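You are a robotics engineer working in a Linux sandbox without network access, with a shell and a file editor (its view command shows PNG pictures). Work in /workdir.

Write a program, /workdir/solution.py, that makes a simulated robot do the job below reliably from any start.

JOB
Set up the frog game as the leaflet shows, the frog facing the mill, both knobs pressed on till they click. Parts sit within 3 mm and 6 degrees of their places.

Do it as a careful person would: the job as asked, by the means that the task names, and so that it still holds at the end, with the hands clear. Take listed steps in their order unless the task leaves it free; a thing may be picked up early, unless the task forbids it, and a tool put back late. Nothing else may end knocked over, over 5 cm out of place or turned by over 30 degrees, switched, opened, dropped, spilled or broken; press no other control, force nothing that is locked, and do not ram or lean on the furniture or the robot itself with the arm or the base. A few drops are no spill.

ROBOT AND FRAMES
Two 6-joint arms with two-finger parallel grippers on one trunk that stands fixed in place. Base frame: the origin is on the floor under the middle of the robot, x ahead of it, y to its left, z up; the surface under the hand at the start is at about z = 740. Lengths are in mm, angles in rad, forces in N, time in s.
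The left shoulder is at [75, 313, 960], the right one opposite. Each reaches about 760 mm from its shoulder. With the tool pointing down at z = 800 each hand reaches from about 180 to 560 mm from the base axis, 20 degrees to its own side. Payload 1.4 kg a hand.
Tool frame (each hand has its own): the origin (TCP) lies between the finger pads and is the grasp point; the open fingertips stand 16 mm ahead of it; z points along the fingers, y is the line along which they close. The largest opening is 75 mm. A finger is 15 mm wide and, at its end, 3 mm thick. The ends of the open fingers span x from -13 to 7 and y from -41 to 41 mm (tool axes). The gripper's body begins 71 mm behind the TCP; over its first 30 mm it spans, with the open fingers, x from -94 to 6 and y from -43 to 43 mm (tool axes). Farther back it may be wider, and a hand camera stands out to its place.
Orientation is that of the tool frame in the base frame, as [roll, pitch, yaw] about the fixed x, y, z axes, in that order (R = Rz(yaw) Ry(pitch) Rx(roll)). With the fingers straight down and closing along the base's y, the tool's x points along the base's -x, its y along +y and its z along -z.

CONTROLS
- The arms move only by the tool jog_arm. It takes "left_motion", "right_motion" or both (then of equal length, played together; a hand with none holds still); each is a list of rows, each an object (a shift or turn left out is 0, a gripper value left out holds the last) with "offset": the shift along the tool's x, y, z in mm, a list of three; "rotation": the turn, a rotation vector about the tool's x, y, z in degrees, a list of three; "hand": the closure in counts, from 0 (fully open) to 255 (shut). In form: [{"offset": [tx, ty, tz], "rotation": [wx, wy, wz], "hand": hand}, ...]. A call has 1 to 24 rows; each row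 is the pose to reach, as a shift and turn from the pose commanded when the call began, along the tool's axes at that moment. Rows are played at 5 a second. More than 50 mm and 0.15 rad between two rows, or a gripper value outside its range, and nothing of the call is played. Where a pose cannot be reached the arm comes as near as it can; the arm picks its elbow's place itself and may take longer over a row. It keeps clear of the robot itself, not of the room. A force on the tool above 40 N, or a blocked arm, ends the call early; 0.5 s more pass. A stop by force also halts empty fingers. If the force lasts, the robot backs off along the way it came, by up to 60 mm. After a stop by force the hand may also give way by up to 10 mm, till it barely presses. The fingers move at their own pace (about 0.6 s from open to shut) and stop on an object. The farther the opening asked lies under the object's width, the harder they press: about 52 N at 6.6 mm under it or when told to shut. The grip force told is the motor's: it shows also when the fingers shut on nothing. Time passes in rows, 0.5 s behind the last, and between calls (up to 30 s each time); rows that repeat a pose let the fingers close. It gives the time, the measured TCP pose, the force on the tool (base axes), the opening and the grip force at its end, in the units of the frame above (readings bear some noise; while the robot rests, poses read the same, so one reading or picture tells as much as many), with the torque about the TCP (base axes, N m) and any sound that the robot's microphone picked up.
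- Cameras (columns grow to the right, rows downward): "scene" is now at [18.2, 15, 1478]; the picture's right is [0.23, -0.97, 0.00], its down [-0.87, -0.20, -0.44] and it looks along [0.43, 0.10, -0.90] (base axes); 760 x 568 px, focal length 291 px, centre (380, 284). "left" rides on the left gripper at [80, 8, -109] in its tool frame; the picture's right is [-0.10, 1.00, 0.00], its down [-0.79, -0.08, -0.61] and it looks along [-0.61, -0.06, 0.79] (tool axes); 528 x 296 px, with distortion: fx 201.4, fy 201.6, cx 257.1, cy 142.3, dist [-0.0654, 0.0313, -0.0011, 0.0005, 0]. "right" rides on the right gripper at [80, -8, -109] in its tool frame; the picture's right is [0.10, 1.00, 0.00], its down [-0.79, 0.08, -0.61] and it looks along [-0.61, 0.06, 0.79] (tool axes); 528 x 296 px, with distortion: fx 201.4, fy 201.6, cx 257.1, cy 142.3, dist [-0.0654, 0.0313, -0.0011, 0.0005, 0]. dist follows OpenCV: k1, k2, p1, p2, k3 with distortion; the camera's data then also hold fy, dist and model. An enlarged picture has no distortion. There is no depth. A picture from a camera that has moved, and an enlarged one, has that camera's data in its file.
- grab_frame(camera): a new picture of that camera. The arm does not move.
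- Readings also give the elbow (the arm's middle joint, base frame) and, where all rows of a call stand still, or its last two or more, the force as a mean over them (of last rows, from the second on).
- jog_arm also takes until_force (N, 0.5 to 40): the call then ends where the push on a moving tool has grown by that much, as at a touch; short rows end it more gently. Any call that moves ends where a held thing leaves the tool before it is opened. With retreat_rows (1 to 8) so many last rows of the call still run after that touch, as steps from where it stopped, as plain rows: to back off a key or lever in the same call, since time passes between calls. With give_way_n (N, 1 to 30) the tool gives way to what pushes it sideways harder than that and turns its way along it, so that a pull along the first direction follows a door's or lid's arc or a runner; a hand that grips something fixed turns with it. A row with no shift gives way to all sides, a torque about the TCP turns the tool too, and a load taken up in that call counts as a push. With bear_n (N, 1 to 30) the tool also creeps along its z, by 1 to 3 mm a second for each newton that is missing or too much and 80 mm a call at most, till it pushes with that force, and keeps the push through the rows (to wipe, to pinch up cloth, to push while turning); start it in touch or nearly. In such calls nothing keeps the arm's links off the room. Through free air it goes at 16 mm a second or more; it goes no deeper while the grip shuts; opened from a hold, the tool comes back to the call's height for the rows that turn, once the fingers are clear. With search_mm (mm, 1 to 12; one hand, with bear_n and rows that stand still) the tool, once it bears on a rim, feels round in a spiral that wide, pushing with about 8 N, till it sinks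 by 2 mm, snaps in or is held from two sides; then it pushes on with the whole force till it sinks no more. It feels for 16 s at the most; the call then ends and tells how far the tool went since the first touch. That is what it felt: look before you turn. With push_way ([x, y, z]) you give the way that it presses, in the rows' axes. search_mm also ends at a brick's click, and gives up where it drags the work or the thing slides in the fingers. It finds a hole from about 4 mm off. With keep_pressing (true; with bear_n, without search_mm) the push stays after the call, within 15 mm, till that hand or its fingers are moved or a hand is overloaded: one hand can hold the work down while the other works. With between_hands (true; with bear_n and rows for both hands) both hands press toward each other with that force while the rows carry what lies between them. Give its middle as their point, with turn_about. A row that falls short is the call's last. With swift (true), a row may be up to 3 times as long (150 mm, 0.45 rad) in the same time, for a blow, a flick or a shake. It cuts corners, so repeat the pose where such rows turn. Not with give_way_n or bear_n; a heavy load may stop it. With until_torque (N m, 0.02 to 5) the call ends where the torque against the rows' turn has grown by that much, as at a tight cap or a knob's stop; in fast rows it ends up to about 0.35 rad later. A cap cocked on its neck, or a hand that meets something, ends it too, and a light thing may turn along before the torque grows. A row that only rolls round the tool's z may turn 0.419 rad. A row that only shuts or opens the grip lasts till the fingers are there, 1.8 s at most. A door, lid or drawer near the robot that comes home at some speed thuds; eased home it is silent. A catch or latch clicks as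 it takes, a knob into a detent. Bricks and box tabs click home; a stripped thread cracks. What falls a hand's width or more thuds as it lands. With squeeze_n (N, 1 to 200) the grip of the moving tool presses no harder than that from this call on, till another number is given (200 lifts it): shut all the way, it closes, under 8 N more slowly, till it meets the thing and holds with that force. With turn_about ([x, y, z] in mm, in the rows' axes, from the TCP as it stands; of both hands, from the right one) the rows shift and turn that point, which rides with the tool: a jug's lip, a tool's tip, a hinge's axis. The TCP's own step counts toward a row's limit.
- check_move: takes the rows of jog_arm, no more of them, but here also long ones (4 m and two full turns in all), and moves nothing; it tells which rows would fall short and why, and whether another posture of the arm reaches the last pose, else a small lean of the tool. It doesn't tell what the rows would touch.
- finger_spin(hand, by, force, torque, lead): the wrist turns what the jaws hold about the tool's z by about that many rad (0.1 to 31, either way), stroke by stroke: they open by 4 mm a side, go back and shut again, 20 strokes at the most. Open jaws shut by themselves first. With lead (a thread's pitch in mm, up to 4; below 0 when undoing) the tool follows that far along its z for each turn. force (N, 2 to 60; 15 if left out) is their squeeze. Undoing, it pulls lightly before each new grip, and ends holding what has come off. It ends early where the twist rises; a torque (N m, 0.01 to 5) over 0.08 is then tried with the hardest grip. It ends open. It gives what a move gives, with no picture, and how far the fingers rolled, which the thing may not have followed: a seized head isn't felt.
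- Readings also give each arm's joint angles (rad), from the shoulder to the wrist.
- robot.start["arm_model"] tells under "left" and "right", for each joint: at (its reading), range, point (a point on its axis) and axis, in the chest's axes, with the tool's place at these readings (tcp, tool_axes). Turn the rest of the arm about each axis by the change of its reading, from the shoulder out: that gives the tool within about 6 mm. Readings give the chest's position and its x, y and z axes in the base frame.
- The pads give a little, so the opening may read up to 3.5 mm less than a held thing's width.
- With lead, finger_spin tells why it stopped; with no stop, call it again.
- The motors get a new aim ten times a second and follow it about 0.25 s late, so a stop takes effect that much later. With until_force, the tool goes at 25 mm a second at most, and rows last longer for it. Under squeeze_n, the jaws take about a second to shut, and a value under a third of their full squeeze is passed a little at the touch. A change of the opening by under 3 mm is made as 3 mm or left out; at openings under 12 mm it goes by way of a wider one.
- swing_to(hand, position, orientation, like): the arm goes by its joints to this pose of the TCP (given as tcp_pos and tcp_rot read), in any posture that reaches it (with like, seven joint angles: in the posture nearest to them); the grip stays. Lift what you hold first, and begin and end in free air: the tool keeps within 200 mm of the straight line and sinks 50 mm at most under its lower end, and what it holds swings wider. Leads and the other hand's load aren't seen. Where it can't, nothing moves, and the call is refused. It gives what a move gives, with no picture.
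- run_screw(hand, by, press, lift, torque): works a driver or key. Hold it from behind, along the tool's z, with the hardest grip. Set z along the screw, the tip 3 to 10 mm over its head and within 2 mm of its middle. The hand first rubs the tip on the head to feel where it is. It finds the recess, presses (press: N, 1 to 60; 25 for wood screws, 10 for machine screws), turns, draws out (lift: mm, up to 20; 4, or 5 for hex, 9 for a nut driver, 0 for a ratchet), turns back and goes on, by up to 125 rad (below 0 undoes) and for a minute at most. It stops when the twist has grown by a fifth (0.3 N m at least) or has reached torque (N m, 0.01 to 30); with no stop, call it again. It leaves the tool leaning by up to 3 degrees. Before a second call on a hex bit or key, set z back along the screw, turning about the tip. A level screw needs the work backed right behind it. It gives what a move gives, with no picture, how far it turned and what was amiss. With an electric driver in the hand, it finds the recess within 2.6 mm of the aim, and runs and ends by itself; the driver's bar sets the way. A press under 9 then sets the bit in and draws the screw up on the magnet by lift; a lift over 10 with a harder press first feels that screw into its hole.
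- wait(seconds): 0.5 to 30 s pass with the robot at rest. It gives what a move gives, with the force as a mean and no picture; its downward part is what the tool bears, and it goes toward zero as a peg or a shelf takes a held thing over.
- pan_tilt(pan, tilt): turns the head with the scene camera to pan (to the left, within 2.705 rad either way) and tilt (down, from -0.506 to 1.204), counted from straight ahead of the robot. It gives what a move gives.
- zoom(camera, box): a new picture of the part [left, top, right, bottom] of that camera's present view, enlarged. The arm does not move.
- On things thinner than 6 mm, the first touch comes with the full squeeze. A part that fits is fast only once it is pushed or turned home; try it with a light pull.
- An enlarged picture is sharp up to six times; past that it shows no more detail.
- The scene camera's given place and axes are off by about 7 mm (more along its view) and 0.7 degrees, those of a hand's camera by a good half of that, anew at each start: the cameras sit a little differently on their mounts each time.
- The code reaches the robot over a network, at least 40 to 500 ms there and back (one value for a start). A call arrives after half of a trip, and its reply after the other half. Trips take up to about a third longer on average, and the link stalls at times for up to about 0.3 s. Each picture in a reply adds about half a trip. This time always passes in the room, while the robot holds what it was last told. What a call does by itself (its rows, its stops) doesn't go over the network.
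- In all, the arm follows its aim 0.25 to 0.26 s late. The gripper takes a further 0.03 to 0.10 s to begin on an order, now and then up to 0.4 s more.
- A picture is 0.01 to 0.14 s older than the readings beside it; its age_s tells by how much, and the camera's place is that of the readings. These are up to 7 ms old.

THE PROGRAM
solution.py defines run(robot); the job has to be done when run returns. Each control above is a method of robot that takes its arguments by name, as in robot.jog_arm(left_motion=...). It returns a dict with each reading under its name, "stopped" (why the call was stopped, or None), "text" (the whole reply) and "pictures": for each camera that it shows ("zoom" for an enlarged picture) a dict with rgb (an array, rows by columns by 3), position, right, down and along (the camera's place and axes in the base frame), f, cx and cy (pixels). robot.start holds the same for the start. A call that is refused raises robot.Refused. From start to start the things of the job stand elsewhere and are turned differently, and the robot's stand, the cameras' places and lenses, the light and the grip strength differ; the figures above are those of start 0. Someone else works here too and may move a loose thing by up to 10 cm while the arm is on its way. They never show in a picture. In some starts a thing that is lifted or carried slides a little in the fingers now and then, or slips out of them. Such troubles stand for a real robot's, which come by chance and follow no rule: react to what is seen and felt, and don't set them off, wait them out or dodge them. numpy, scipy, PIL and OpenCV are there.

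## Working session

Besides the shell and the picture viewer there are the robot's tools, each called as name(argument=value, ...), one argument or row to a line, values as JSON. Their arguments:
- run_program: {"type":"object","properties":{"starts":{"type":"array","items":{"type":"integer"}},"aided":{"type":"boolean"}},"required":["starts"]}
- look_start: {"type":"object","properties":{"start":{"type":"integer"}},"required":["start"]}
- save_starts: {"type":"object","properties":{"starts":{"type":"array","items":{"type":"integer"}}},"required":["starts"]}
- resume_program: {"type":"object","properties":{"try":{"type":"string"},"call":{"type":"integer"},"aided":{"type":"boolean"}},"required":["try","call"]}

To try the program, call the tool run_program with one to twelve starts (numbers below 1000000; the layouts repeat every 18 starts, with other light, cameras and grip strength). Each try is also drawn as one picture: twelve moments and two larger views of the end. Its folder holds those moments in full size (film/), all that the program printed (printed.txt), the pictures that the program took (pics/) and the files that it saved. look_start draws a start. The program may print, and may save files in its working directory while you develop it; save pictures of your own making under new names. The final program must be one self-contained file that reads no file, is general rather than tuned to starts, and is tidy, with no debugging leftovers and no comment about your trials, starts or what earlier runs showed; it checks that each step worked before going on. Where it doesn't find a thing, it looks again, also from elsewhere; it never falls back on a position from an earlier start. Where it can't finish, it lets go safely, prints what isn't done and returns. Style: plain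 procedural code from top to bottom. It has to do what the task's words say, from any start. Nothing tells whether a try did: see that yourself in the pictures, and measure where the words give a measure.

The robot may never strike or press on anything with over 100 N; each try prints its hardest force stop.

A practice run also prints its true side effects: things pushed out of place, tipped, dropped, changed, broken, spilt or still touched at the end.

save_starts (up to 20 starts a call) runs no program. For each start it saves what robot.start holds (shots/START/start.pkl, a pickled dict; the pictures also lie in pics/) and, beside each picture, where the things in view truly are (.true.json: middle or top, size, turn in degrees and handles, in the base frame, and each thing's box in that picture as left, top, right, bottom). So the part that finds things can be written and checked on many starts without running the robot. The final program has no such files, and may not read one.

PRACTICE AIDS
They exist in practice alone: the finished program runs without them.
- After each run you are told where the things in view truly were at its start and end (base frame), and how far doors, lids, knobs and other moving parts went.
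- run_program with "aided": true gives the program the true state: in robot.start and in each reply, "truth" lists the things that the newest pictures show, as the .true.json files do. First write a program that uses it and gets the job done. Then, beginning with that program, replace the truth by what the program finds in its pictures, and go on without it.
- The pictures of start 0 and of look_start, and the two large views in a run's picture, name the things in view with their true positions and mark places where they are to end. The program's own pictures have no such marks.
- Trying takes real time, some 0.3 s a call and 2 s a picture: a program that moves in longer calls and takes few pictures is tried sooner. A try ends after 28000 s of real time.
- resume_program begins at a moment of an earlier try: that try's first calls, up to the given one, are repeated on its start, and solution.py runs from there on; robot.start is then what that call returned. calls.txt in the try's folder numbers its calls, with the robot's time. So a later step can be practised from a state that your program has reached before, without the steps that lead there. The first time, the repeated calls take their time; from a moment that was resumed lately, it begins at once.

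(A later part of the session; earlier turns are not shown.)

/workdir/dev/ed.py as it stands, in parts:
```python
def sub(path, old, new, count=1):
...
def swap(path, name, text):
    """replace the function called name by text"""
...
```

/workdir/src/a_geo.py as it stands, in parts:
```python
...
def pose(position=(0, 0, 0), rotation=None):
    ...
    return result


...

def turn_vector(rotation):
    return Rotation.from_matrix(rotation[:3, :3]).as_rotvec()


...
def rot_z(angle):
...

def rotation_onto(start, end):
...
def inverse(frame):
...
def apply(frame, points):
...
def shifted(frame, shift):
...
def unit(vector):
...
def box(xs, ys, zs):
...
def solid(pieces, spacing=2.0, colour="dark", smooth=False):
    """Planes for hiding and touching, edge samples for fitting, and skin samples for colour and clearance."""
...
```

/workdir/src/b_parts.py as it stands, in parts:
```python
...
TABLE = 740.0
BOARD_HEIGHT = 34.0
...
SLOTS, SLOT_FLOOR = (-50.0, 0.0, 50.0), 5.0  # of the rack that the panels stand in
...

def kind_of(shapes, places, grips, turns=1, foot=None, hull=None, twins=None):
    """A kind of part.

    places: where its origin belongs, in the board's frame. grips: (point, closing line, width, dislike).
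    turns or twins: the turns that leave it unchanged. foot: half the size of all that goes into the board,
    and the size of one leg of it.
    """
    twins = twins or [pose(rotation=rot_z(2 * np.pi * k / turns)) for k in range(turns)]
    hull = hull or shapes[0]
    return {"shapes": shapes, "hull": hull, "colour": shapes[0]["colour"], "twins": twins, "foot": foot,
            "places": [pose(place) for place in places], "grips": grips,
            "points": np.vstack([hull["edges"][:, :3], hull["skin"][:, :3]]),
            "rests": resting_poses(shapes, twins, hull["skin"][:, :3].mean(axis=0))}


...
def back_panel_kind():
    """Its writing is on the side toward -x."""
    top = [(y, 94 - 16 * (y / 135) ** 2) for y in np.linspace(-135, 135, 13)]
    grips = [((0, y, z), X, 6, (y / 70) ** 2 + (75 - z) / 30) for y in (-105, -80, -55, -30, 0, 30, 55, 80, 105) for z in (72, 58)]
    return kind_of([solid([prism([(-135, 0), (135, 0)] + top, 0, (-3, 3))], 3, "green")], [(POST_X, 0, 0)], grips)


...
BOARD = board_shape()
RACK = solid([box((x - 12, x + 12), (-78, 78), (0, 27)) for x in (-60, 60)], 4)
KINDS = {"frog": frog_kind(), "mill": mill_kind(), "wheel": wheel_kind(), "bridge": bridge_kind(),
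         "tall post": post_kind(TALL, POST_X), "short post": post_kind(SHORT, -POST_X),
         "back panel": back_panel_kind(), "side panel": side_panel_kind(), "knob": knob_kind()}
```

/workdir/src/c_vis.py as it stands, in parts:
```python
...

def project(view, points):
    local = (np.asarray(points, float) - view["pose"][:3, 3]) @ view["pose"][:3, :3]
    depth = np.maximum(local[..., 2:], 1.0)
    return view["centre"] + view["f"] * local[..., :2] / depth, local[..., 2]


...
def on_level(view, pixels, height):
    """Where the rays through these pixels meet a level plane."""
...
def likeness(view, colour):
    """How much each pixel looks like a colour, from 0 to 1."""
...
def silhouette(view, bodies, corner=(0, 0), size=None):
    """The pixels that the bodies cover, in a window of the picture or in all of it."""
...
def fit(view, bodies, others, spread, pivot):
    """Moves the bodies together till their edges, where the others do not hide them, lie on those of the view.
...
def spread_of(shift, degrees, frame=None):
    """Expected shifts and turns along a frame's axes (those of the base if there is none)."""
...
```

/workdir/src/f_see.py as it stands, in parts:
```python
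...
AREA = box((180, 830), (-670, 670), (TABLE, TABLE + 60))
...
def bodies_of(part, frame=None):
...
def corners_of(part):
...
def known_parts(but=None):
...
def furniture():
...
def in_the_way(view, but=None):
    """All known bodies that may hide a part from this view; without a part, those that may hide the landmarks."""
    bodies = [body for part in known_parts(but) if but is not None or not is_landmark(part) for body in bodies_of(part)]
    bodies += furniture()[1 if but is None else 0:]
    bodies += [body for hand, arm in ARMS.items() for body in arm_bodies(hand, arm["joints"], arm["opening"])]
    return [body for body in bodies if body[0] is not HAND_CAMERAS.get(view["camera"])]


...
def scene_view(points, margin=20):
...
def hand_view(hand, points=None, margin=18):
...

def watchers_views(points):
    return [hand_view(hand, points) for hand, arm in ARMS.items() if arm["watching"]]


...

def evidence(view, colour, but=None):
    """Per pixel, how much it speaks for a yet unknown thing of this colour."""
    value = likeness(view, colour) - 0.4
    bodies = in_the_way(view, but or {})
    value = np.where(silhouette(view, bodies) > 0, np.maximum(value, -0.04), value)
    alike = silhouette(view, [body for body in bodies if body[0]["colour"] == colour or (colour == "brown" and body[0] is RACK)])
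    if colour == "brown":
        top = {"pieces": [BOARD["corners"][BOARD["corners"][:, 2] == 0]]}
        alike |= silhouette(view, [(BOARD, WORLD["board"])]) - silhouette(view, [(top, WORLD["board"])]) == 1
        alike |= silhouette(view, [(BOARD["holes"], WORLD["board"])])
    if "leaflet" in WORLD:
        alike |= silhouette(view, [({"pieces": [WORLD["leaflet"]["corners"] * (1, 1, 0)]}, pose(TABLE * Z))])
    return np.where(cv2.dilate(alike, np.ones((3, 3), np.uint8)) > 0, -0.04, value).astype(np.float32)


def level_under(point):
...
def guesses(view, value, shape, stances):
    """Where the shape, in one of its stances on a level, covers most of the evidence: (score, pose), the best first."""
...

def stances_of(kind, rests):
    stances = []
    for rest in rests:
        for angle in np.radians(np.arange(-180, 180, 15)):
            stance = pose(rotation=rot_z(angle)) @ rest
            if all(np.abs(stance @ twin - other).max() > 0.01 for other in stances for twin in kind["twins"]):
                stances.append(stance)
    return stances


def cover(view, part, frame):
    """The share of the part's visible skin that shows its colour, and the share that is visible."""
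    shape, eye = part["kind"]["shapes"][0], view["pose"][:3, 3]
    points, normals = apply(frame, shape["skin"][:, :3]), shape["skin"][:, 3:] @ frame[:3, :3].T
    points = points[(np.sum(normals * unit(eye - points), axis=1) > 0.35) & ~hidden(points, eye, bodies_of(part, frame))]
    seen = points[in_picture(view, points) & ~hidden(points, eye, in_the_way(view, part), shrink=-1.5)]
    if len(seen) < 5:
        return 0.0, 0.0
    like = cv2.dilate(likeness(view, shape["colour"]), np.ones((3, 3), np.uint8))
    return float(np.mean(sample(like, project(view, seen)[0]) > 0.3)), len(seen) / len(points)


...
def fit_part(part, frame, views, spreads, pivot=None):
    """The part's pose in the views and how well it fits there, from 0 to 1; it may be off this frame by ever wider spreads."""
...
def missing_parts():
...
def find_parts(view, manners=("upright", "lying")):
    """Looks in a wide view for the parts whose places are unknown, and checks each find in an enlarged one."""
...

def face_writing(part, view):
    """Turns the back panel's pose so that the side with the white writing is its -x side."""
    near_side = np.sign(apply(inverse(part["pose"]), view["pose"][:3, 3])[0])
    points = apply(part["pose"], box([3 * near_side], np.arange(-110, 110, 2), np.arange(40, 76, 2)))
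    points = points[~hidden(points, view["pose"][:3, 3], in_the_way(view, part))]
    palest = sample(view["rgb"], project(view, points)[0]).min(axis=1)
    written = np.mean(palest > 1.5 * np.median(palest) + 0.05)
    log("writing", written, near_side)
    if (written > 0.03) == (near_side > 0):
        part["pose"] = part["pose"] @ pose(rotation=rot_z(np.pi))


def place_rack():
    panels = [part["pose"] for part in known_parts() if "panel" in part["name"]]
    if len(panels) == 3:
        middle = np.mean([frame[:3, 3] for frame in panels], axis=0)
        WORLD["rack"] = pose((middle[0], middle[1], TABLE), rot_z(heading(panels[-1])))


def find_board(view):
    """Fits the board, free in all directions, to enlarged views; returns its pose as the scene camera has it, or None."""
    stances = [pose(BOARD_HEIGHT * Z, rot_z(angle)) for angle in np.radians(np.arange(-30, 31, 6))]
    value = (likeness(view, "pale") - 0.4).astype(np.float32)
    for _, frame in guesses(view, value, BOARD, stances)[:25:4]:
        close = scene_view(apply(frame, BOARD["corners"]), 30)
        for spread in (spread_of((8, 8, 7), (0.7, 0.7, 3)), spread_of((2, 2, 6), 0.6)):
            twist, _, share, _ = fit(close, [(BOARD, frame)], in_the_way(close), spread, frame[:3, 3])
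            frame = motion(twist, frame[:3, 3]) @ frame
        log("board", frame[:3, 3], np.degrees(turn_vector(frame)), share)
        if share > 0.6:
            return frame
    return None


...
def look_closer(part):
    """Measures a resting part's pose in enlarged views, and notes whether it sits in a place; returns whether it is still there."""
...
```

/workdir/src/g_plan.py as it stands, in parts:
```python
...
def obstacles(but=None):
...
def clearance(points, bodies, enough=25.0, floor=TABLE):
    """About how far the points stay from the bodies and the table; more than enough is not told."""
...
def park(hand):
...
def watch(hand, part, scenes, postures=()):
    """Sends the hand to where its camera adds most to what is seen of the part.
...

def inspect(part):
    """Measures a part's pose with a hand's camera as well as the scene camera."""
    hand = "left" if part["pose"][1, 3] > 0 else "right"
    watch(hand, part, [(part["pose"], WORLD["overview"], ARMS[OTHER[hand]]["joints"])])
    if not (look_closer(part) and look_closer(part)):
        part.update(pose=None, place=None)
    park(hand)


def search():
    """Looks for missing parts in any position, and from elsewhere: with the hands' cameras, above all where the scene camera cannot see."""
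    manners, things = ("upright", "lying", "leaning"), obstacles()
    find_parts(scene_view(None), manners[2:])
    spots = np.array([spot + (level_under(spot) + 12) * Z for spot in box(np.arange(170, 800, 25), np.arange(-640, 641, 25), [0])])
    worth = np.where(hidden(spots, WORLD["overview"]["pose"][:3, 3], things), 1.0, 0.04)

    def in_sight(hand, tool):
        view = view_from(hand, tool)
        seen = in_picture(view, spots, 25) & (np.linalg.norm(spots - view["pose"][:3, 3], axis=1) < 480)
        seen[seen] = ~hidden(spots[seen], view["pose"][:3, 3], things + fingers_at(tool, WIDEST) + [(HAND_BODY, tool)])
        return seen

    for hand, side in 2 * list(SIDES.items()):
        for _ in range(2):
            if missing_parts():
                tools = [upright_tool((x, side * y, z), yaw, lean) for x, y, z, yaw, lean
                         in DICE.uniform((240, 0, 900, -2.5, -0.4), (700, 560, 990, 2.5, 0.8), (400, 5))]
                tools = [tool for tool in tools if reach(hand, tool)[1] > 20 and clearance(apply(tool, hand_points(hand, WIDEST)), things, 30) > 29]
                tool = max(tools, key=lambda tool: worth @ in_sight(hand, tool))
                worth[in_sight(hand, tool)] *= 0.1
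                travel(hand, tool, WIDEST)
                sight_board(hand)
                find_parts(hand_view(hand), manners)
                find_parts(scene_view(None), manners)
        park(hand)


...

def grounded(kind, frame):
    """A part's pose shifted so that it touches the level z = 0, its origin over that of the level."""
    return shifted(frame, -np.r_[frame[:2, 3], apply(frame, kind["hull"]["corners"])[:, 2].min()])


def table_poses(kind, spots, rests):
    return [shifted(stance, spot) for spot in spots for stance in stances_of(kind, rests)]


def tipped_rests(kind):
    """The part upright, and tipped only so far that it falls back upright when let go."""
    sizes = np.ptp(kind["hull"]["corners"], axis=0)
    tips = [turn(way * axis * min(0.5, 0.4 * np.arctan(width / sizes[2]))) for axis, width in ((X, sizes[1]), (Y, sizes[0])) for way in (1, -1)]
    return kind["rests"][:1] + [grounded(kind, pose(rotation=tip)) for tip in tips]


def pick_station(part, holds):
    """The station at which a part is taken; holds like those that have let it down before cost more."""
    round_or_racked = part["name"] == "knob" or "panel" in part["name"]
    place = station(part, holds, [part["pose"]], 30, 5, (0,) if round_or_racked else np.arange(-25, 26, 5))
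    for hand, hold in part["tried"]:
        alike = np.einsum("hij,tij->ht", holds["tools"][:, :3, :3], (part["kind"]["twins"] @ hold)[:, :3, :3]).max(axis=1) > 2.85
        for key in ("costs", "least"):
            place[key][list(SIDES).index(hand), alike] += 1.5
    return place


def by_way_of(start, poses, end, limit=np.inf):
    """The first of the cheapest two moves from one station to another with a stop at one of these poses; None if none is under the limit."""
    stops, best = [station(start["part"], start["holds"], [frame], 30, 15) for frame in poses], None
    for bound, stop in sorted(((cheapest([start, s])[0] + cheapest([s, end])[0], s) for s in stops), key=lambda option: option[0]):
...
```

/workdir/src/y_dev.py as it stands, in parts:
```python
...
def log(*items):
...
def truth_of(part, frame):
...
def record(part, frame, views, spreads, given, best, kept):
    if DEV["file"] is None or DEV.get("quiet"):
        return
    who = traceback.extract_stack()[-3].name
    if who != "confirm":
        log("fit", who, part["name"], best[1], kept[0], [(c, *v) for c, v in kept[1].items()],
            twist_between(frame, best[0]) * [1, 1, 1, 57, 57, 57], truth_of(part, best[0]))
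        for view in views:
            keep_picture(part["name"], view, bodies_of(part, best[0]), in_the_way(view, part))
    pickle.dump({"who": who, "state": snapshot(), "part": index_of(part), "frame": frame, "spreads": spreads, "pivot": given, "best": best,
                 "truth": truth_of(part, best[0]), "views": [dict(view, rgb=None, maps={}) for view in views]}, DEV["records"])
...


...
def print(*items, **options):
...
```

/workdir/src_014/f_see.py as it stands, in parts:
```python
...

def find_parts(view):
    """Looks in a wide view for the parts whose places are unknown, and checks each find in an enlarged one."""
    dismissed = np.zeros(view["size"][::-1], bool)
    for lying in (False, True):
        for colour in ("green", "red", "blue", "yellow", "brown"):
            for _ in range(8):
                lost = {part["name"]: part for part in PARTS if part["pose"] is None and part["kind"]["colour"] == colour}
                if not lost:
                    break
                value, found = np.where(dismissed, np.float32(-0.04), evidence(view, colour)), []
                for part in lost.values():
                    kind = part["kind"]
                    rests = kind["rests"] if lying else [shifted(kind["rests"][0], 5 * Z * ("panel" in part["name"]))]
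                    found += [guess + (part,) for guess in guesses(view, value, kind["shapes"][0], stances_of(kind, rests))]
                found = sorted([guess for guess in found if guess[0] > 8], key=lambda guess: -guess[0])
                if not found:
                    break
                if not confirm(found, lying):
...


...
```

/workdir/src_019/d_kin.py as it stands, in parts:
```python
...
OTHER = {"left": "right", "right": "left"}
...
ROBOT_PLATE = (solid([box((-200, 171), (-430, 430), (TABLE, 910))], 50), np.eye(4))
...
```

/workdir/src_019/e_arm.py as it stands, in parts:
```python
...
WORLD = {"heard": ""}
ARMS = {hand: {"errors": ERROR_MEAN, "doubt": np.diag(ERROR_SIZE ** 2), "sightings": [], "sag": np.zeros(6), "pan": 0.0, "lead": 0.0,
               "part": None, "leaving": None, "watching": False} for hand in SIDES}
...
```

```bash
cd /workdir; cp -r src src_020; cat > /tmp/e.py <<'E'
exec(open('dev/ed.py').read())
sub('b_parts.py','''RACK = solid([box((x - 12, x + 12), (-78, 78), (0, 27)) for x in (-60, 60)], 4)''',
'''RACK = solid([box((x - 12, x + 12), ends, (0, 27)) for x in (-60, 60) for ends in ((-78, -54), (-46, -4), (4, 46), (54, 78))]
             + [box((-48, 48), (y - 6, y + 6), (0, SLOT_FLOOR)) for y in (-68, 68)], 4)''')
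sub('b_parts.py','''    """Its writing is on the side toward -x."""
''','')
sub('b_parts.py','''def kind_of(''','''def grounded(kind, frame):
    """A part's pose shifted so that it touches the level z = 0, its origin over that of the level."""
    return shifted(frame, -np.r_[frame[:2, 3], apply(frame, kind["hull"]["corners"])[:, 2].min()])


def stances_of(kind, rests):
    """These poses of a part, turned to all headings that look different."""
    stances = []
    for rest in rests:
        turned = np.array([pose(rotation=rot_z(angle)) @ rest for angle in np.radians(np.arange(-180, 180, 15))])
        alike = np.abs(turned[:, None, None] @ np.array(kind["twins"]) - turned[:, None]).max(axis=(3, 4)).min(axis=2) < 0.01
        stances += list(turned[~np.tril(alike, -1).any(axis=1)])
    return stances


@functools.cache
def stances(name, manner):
    """The poses in which a part may be met: "upright", "lying", or "leaning" on something at any tilt that leaves it low."""
    kind = KINDS[name]
    rests = [shifted(kind["rests"][0], SLOT_FLOOR * Z * ("panel" in name))] if manner == "upright" else kind["rests"][1:]
    if manner == "leaning":
        rests, heights, angles = [], np.linspace(-0.995, 0.995, 160), 2.39996 * np.arange(160)
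        for up in np.c_[np.sqrt(1 - heights ** 2) * np.cos(angles), np.sqrt(1 - heights ** 2) * np.sin(angles), heights]:
            rest = grounded(kind, pose(rotation=rotation_onto(up, Z)))
            if apply(rest, kind["hull"]["middle"])[2] < 65 and all(old[2, :3] @ twin[:3, :3] @ up < 0.98 for old in rests for twin in kind["twins"]):
                rests.append(rest)
    return stances_of(kind, rests)


def kind_of(''')
s=open('src/g_plan.py').read()
a=s.index('def grounded'); b=s.index('def table_poses'); s=s[:a]+s[b:]
open('src/g_plan.py','w').write(s)
s=open('src/f_see.py').read()
a=s.index('def stances_of'); b=s.index('def cover'); s=s[:a]+s[b:]
a=s.index('def face_writing'); b=s.index('def place_rack'); s=s[:a]+s[b:]
open('src/f_see.py','w').write(s)

sub('c_vis.py','''def project(view, points):''','''def shrunk(view, width):
    scale = width / view["size"][0]
    rgb = cv2.resize(view["rgb"], None, fx=scale, fy=scale, interpolation=cv2.INTER_AREA)
    return dict(view, rgb=rgb, f=scale * view["f"], centre=scale * (view["centre"] + 0.5) - 0.5, size=np.array(rgb.shape[1::-1]), maps={})


def project(view, points):''')
swap('c_vis.py','silhouette','''def silhouette(view, bodies):
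    """The pixels that the bodies cover."""
    mask = np.zeros(view["size"][::-1], np.uint8)
    for shape, frame in bodies:
        for piece in shape["pieces"]:
            pixels, depth = project(view, apply(frame, piece))
            if (depth > 15).sum() > 2:
                fill(mask, pixels[depth > 15], 1)
    return mask


def fill(image, pixels, value):
    cv2.fillConvexPoly(image, cv2.convexHull((np.clip(pixels, -5000, 5000) * 16).astype(np.int32)), value, shift=4)


def painted(view, shapes, frame, margin):
    """A small picture of the shapes at a pose, with a layer for each where it is the nearest, and the view's pixel at its corner."""
    pieces = [(*project(view, apply(frame, piece)), layer) for layer, shape in enumerate(shapes) for piece in shape["pieces"]]
    pixels = np.clip(np.vstack([piece[0] for piece in pieces]), -view["size"], 2 * view["size"])
    corner = np.floor(pixels.min(axis=0)).astype(int) - margin
    layers = np.full(np.ceil(pixels.max(axis=0) - corner + margin + 1).astype(int)[::-1], 255, np.uint8)
    for pixels, _, layer in sorted(pieces, key=lambda piece: -piece[1].mean()):
        fill(layers, pixels - corner, layer)
    return (layers[..., None] == np.arange(len(shapes))).astype(np.float32), corner''')

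sub('f_see.py','''    bodies += furniture()[1 if but is None else 0:]
''','''    bodies += furniture()[1 if but is None else 0:] + [ROBOT_PLATE]
''')
sub('f_see.py','''def evidence(view, colour, but=None):''','''def evidence(view, colour):''')
sub('f_see.py','''in_the_way(view, but or {})''','''in_the_way(view, {})''')
swap('f_see.py','guesses','''def guesses(view, values, shapes, poses, most=7):
    """Where the shapes, in one of these poses on a level, best cover the evidence for their colours: (score, pose), the best first."""
    pixels = np.dstack(np.meshgrid(*map(np.arange, view["size"])))
    spots, ground = on_level(view, pixels, AREA[:, 2].mean()), on_level(view, pixels, TABLE)
    near = ((spots > AREA.min(axis=0) - 20) & (spots < AREA.max(axis=0) + 20)).all(axis=2) & (np.abs(ground[..., 1]) < 700)
    values = np.where(near[..., None], np.dstack(values), np.minimum(np.dstack(values), 0))
    _, _, blobs, middles = cv2.connectedComponentsWithStats(cv2.dilate((values[..., 0] > 0.1).astype(np.uint8), np.ones((3, 3), np.uint8)))
    # Of two like things in line, the nearer is wholly seen, so evidence just before a guess counts against it.
    values, middle, found = np.dstack([values, -np.maximum(values[..., 0], 0)]), shapes[0]["middle"], []
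    for index in [k for k in np.argsort(-blobs[:, 4]) if k and blobs[k, 4] > 40][:most]:
        for stance in poses:
            height = apply(stance, middle)[2]
            spot = on_level(view, middles[index], level_under(on_level(view, middles[index], TABLE + height)) + height)
            frame = shifted(stance, spot - apply(stance, middle))
            step = np.round(project(view, spot + 10 * unit((view["pose"][:3, 3] - spot) * (1, 1, 0)))[0] - middles[index]).astype(int)
            layers, corner = painted(view, shapes, frame, np.abs(step).max() + 1)
            layers = np.dstack([layers, np.roll(layers[..., 0], step[::-1], (0, 1)) * (1 - layers.sum(axis=2))])
            size = np.array(layers.shape[1::-1])
            window = np.maximum(blobs[index, 2:4], size) + size // 2 + 4
            start = blobs[index, :2] + (blobs[index, 2:4] - window) // 2
            columns, rows = (np.clip(np.arange(a, a + n), 0, last - 1) for a, n, last in zip(start, window, view["size"]))
            _, score, _, best = cv2.minMaxLoc(cv2.matchTemplate(values[rows][:, columns], layers, cv2.TM_CCORR))
            frame = shifted(frame, on_level(view, middles[index] + start + best - corner, spot[2]) - spot)
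            if (np.abs(apply(frame, middle)) < AREA.max(axis=0) - (20, 10, -100)).all():
                found.append((score, frame))
    return sorted(found, key=lambda guess: -guess[0])


def guesses_for(view, parts, manner, most=7, dismissed=False):
    """Guesses at where in the view one of these parts may be in this manner: (score, pose, part), the best first."""
    found = []
    for part in parts:
        shapes = part["kind"]["shapes"]
        values = [np.where(dismissed, np.float32(-0.04), evidence(view, shape["colour"])) for shape in shapes]
        found += [guess + (part,) for guess in guesses(view, values, shapes, stances(part["name"], manner), most) if guess[0] > 8]
    return sorted(found, key=lambda guess: -guess[0])''')
sub('f_see.py','''guesses(view, value, BOARD, stances)[:25:4]''','''guesses(view, [likeness(view, "pale") - 0.4], [BOARD], turned)[:25:4]''')
sub('f_see.py','''    stances = [pose(BOARD_HEIGHT * Z, rot_z(angle)) for angle in np.radians(np.arange(-30, 31, 6))]
    value = (likeness(view, "pale") - 0.4).astype(np.float32)
''','''    turned = [pose(BOARD_HEIGHT * Z, rot_z(angle)) for angle in np.radians(np.arange(-30, 31, 6))]
''')
swap('f_see.py','find_parts','''def find_parts(view):
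    """Looks in a wide view for the parts whose places are unknown, upright ones first, and checks each find in an enlarged view."""
    for manner in ("upright", "lying"):
        for colour in ("green", "red", "blue", "yellow", "brown"):
            dismissed = np.zeros(view["size"][::-1], bool)
            for _ in range(8):
                lost = list({part["name"]: part for part in missing_parts() if part["kind"]["colour"] == colour}.values())
                found = guesses_for(view, lost, manner, 7, dismissed)
                if not found:
                    break
                _, frame, part = found[0]
                corners = apply(frame, part["kind"]["hull"]["corners"])
                close = scene_view(corners, 30) if view["camera"] == "scene" else hand_view(view["camera"], corners, 30)
                if not note_best(fits_of([close], found, manner) if manner == "upright" else recognise([close], lost), [close]):
                    dismissed |= silhouette(view, bodies_of(part, frame)) > 0
            if "rack" not in WORLD and colour == "green":
                place_rack()''')
swap('f_see.py','confirm','''def propped(part, frame, eye):
    """A pose shifted along the line of sight to where the part, coming from the eye, would end if it sank no deeper into anything."""
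    points, ray = apply(frame, part["kind"]["points"]), unit(apply(frame, part["kind"]["hull"]["middle"]) - eye)
    bodies = [body for other in known_parts(part) for body in bodies_of(other)] + furniture()
    lowest = (TABLE - points[:, 2].min()) / min(ray[2], -0.1)
    shifts = (shift for shift in np.arange(lowest, lowest - 130, -3) if clearance(points + shift * ray, bodies, 0, 0) > -2.5)
    return shifted(frame, next(shifts, 0) * ray)


def fits_of(views, found, manner):
    """Fits the best few unlike guesses near the first view's middle to the views; each result is (merit, share, pose, part)."""
    eye, sight = views[0]["pose"][:3, 3], unit(on_level(views[0], views[0]["size"] / 2, TABLE) - views[0]["pose"][:3, 3])
    rise, tilt, most, liking = {"upright": (0.5, 0.4, 3, 0.1), "lying": (0.7, 3, 6, 0.06), "leaning": (3, 9, 10, 0)}[manner]
    tried, fits = [], []
    for score, frame, part in found:
        kind = part["kind"]
        near = np.linalg.norm(np.cross(apply(frame, kind["hull"]["middle"]) - eye, sight)) < 25 + kind["hull"]["radius"] / 2
        new = all(other is not part or np.linalg.norm(turn_vector(inverse(before) @ frame @ twin)) > 0.35
                  for other, before in tried for twin in kind["twins"])
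        if near and new and score > 0.45 * found[0][0] and sum(other is part for other, _ in tried) < most:
            tried.append((part, frame))
            spreads = [spread_of((shift, shift, rise), (tilt, tilt, 9)) for shift in (3.5, 9)]
            if manner == "leaning":
                frame, spreads = propped(part, frame, eye), [spread_of((4, 4, 10), tilt, pose(rotation=rotation_onto(Z, sight)))]
            frame, share = fit_part(part, frame, views, spreads)
            # A short post also fits a tall one whose foot is hidden, but not the other way round.
            fits.append((share + liking + 0.06 * (part["name"] == "tall post"), share, frame, part))
    return fits


def recognise(views, parts):
    """Fits these parts to what is in the middle of the first view in ever less likely manners, till one fits well."""
    small, fits = shrunk(views[0], 170), []
    for manner in ("upright", "lying", "leaning"):
        if all(share < 0.82 for _, share, _, _ in fits):
            fits += fits_of(views, guesses_for(small, parts, manner, 2), manner)
    return fits


def note_best(fits, views):
    """Notes the pose that fits and explains the first view best, if it is good enough; returns whether it is."""
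    if not fits:
        return False
    value = evidence(views[0], fits[0][3]["kind"]["colour"])
    gains = np.array([np.sum(np.maximum(value, 0) * silhouette(views[0], bodies_of(part, frame))) for _, _, frame, part in fits])
    merits = [fit[0] for fit in fits] + 0.4 * gains / (gains.max() + 1)
    _, share, frame, part = fits[merits.argmax()]
    log("confirm", views[0]["camera"], len(views), part["name"], share, frame[:3, 3], "up", frame[2, :3] * 10, "rivals", [(fits[k][3]["name"][:5], fits[k][2][2, :3] * 10, fits[k][1], merits[k] - merits.max()) for k in np.argsort(-merits)[1:3]], truth_of(part, frame))
    if share > 0.55:
        if part["name"] == "back panel" and apply(inverse(frame), views[0]["pose"][:3, 3])[0] > 0:
            frame = frame @ HALF_TURN
        part.update(pose=frame, unsure=len(views) < 2 and (frame[2, 2] < 0.999 or share < 0.74 and part["name"] != "wheel"))
    return share > 0.55''')
sub('a_geo.py','''def turn_vector''','''HALF_TURN = np.diag([-1.0, -1.0, 1.0, 1.0])


def turn_vector''')
swap('g_plan.py','inspect','''def inspect(part):
    """Makes out how a part lies with a hand's camera as well as the scene camera."""
    hand = "left" if part["pose"][1, 3] > 0 else "right"
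    watch(hand, part, [(part["pose"], WORLD["overview"], ARMS[OTHER[hand]]["joints"])])
    views = watchers_views(corners_of(part), 30) + [scene_view(corners_of(part), 30)]
    frame, share = fit_part(part, part["pose"], views, [spread_of(2, 1.5), spread_of(6, 6)])
    part["pose"] = None
    fits = [(share + 0.06, share, frame, part)] + (recognise(views, [part]) if share < 0.82 else [])
    if not (note_best(fits, views) and look_closer(part)):
        part.update(pose=None, place=None)
    park(hand)''')
sub('f_see.py','''def watchers_views(points):
    return [hand_view(hand, points) for''','''def watchers_views(points, margin=18):
    return [hand_view(hand, points, margin) for''')
sub('g_plan.py','''    manners, things = ("upright", "lying", "leaning"), obstacles()
    find_parts(scene_view(None), manners[2:])
''','''    things = obstacles()
''')
sub('g_plan.py','''                find_parts(hand_view(hand), manners)
                find_parts(scene_view(None), manners)
''','''                find_parts(hand_view(hand))
''')
sub('g_plan.py','''    """Looks for missing parts in any position, and from elsewhere: with''','''    """Looks for missing parts from elsewhere: with''')
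sub('y_dev.py','''if who != "confirm":''','''if who != "fits_of":''')
E
python /tmp/e.py; grep -n "silhouette(" src/*.py | grep -v "def " | grep -c .; grep -n "HALF_TURN" -B3 -A3 src/a_geo.py | head -12; sed -n 64,82p src/y_dev.py; python - <<'E'
import time
t=time.time(); exec(open('/workdir/dev/lib.py').read()); print(time.time()-t)
for n in KINDS:
    t=time.time(); print(n,[len(stances(n,m)) for m in ('upright','lying','leaning')],round(time.time()-t,1))
E
```

```text
8
24-    return cv2.Rodrigues(np.array(vector, float))[0]
25-
26-
27:HALF_TURN = np.diag([-1.0, -1.0, 1.0, 1.0])
28-
29-
30-def turn_vector(rotation):
def record(part, frame, views, spreads, given, best, kept):
    if DEV["file"] is None or DEV.get("quiet"):
        return
    who = traceback.extract_stack()[-3].name
    if who != "fits_of":
        log("fit", who, part["name"], best[1], kept[0], [(c, *v) for c, v in kept[1].items()],
            twist_between(frame, best[0]) * [1, 1, 1, 57, 57, 57], truth_of(part, best[0]))
        for view in views:
            keep_picture(part["name"], view, bodies_of(part, best[0]), in_the_way(view, part))
    pickle.dump({"who": who, "state": snapshot(), "part": index_of(part), "frame": frame, "spreads": spreads, "pivot": given, "best": best,
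                 "truth": truth_of(part, best[0]), "views": [dict(view, rgb=None, maps={}) for view in views]}, DEV["records"])
    DEV["records"].flush()


plain_enlarged = enlarged


def enlarged(*arguments):
    return dict(plain_enlarged(*arguments), call=DEV["calls"])
1.6521780490875244
frog [24, 96, 3840] 0.2
mill [12, 36, 1920] 0.1
wheel [12, 0, 528] 0.1
bridge [12, 48, 1920] 0.1
tall post [6, 24, 1248] 0.1
short post [6, 30, 1248] 0.1
back panel [24, 48, 1152] 0.1
side panel [24, 48, 1896] 0.1
knob [1, 72, 360] 0.2
```

```bash
cd /workdir && wc -l src/*.py && ls dev
```

```text
   174 src/a_geo.py
   171 src/b_parts.py
   242 src/c_vis.py
   137 src/d_kin.py
   146 src/e_arm.py
   449 src/f_see.py
   409 src/g_plan.py
   137 src/h_board.py
   412 src/i_handle.py
   135 src/y_dev.py
   110 src/z_run.py
  2522 total
b0.py
build.sh
buildc.sh
c1.py
c2.py
c3.py
c4.py
c5.py
c6.py
cal.pkl
cal1.py
chaos.py
drops.py
drops2.py
e1.py
e2.py
e3.py
ed.py
errs.pkl
ev.sh
f2.py
f3.py
g0.py
g1.py
g2.py
g3.py
g4.py
g5.py
ga.py
ga2.py
gb.py
gc.py
gd.py
ge.py
gf.py
j0.py
j1.py
k0.py
k1.py
keep_solution.py
kin.py
kn.py
l0.py
lg.sh
lib.py
looks.py
m.png
mont.py
mv0.py
o1.txt
o2.txt
old_kin.py
p0.py
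p1.py
p2.py
p3.py
p4.py
p5.py
p6.py
pd.py
q0.py
r1.py
r2.py
r3.py
r4.py
rp.py
sf.py
slips.py
st.sh
sum.py
t0.py
v0.py
v1.py
zc.py
zp.py
```

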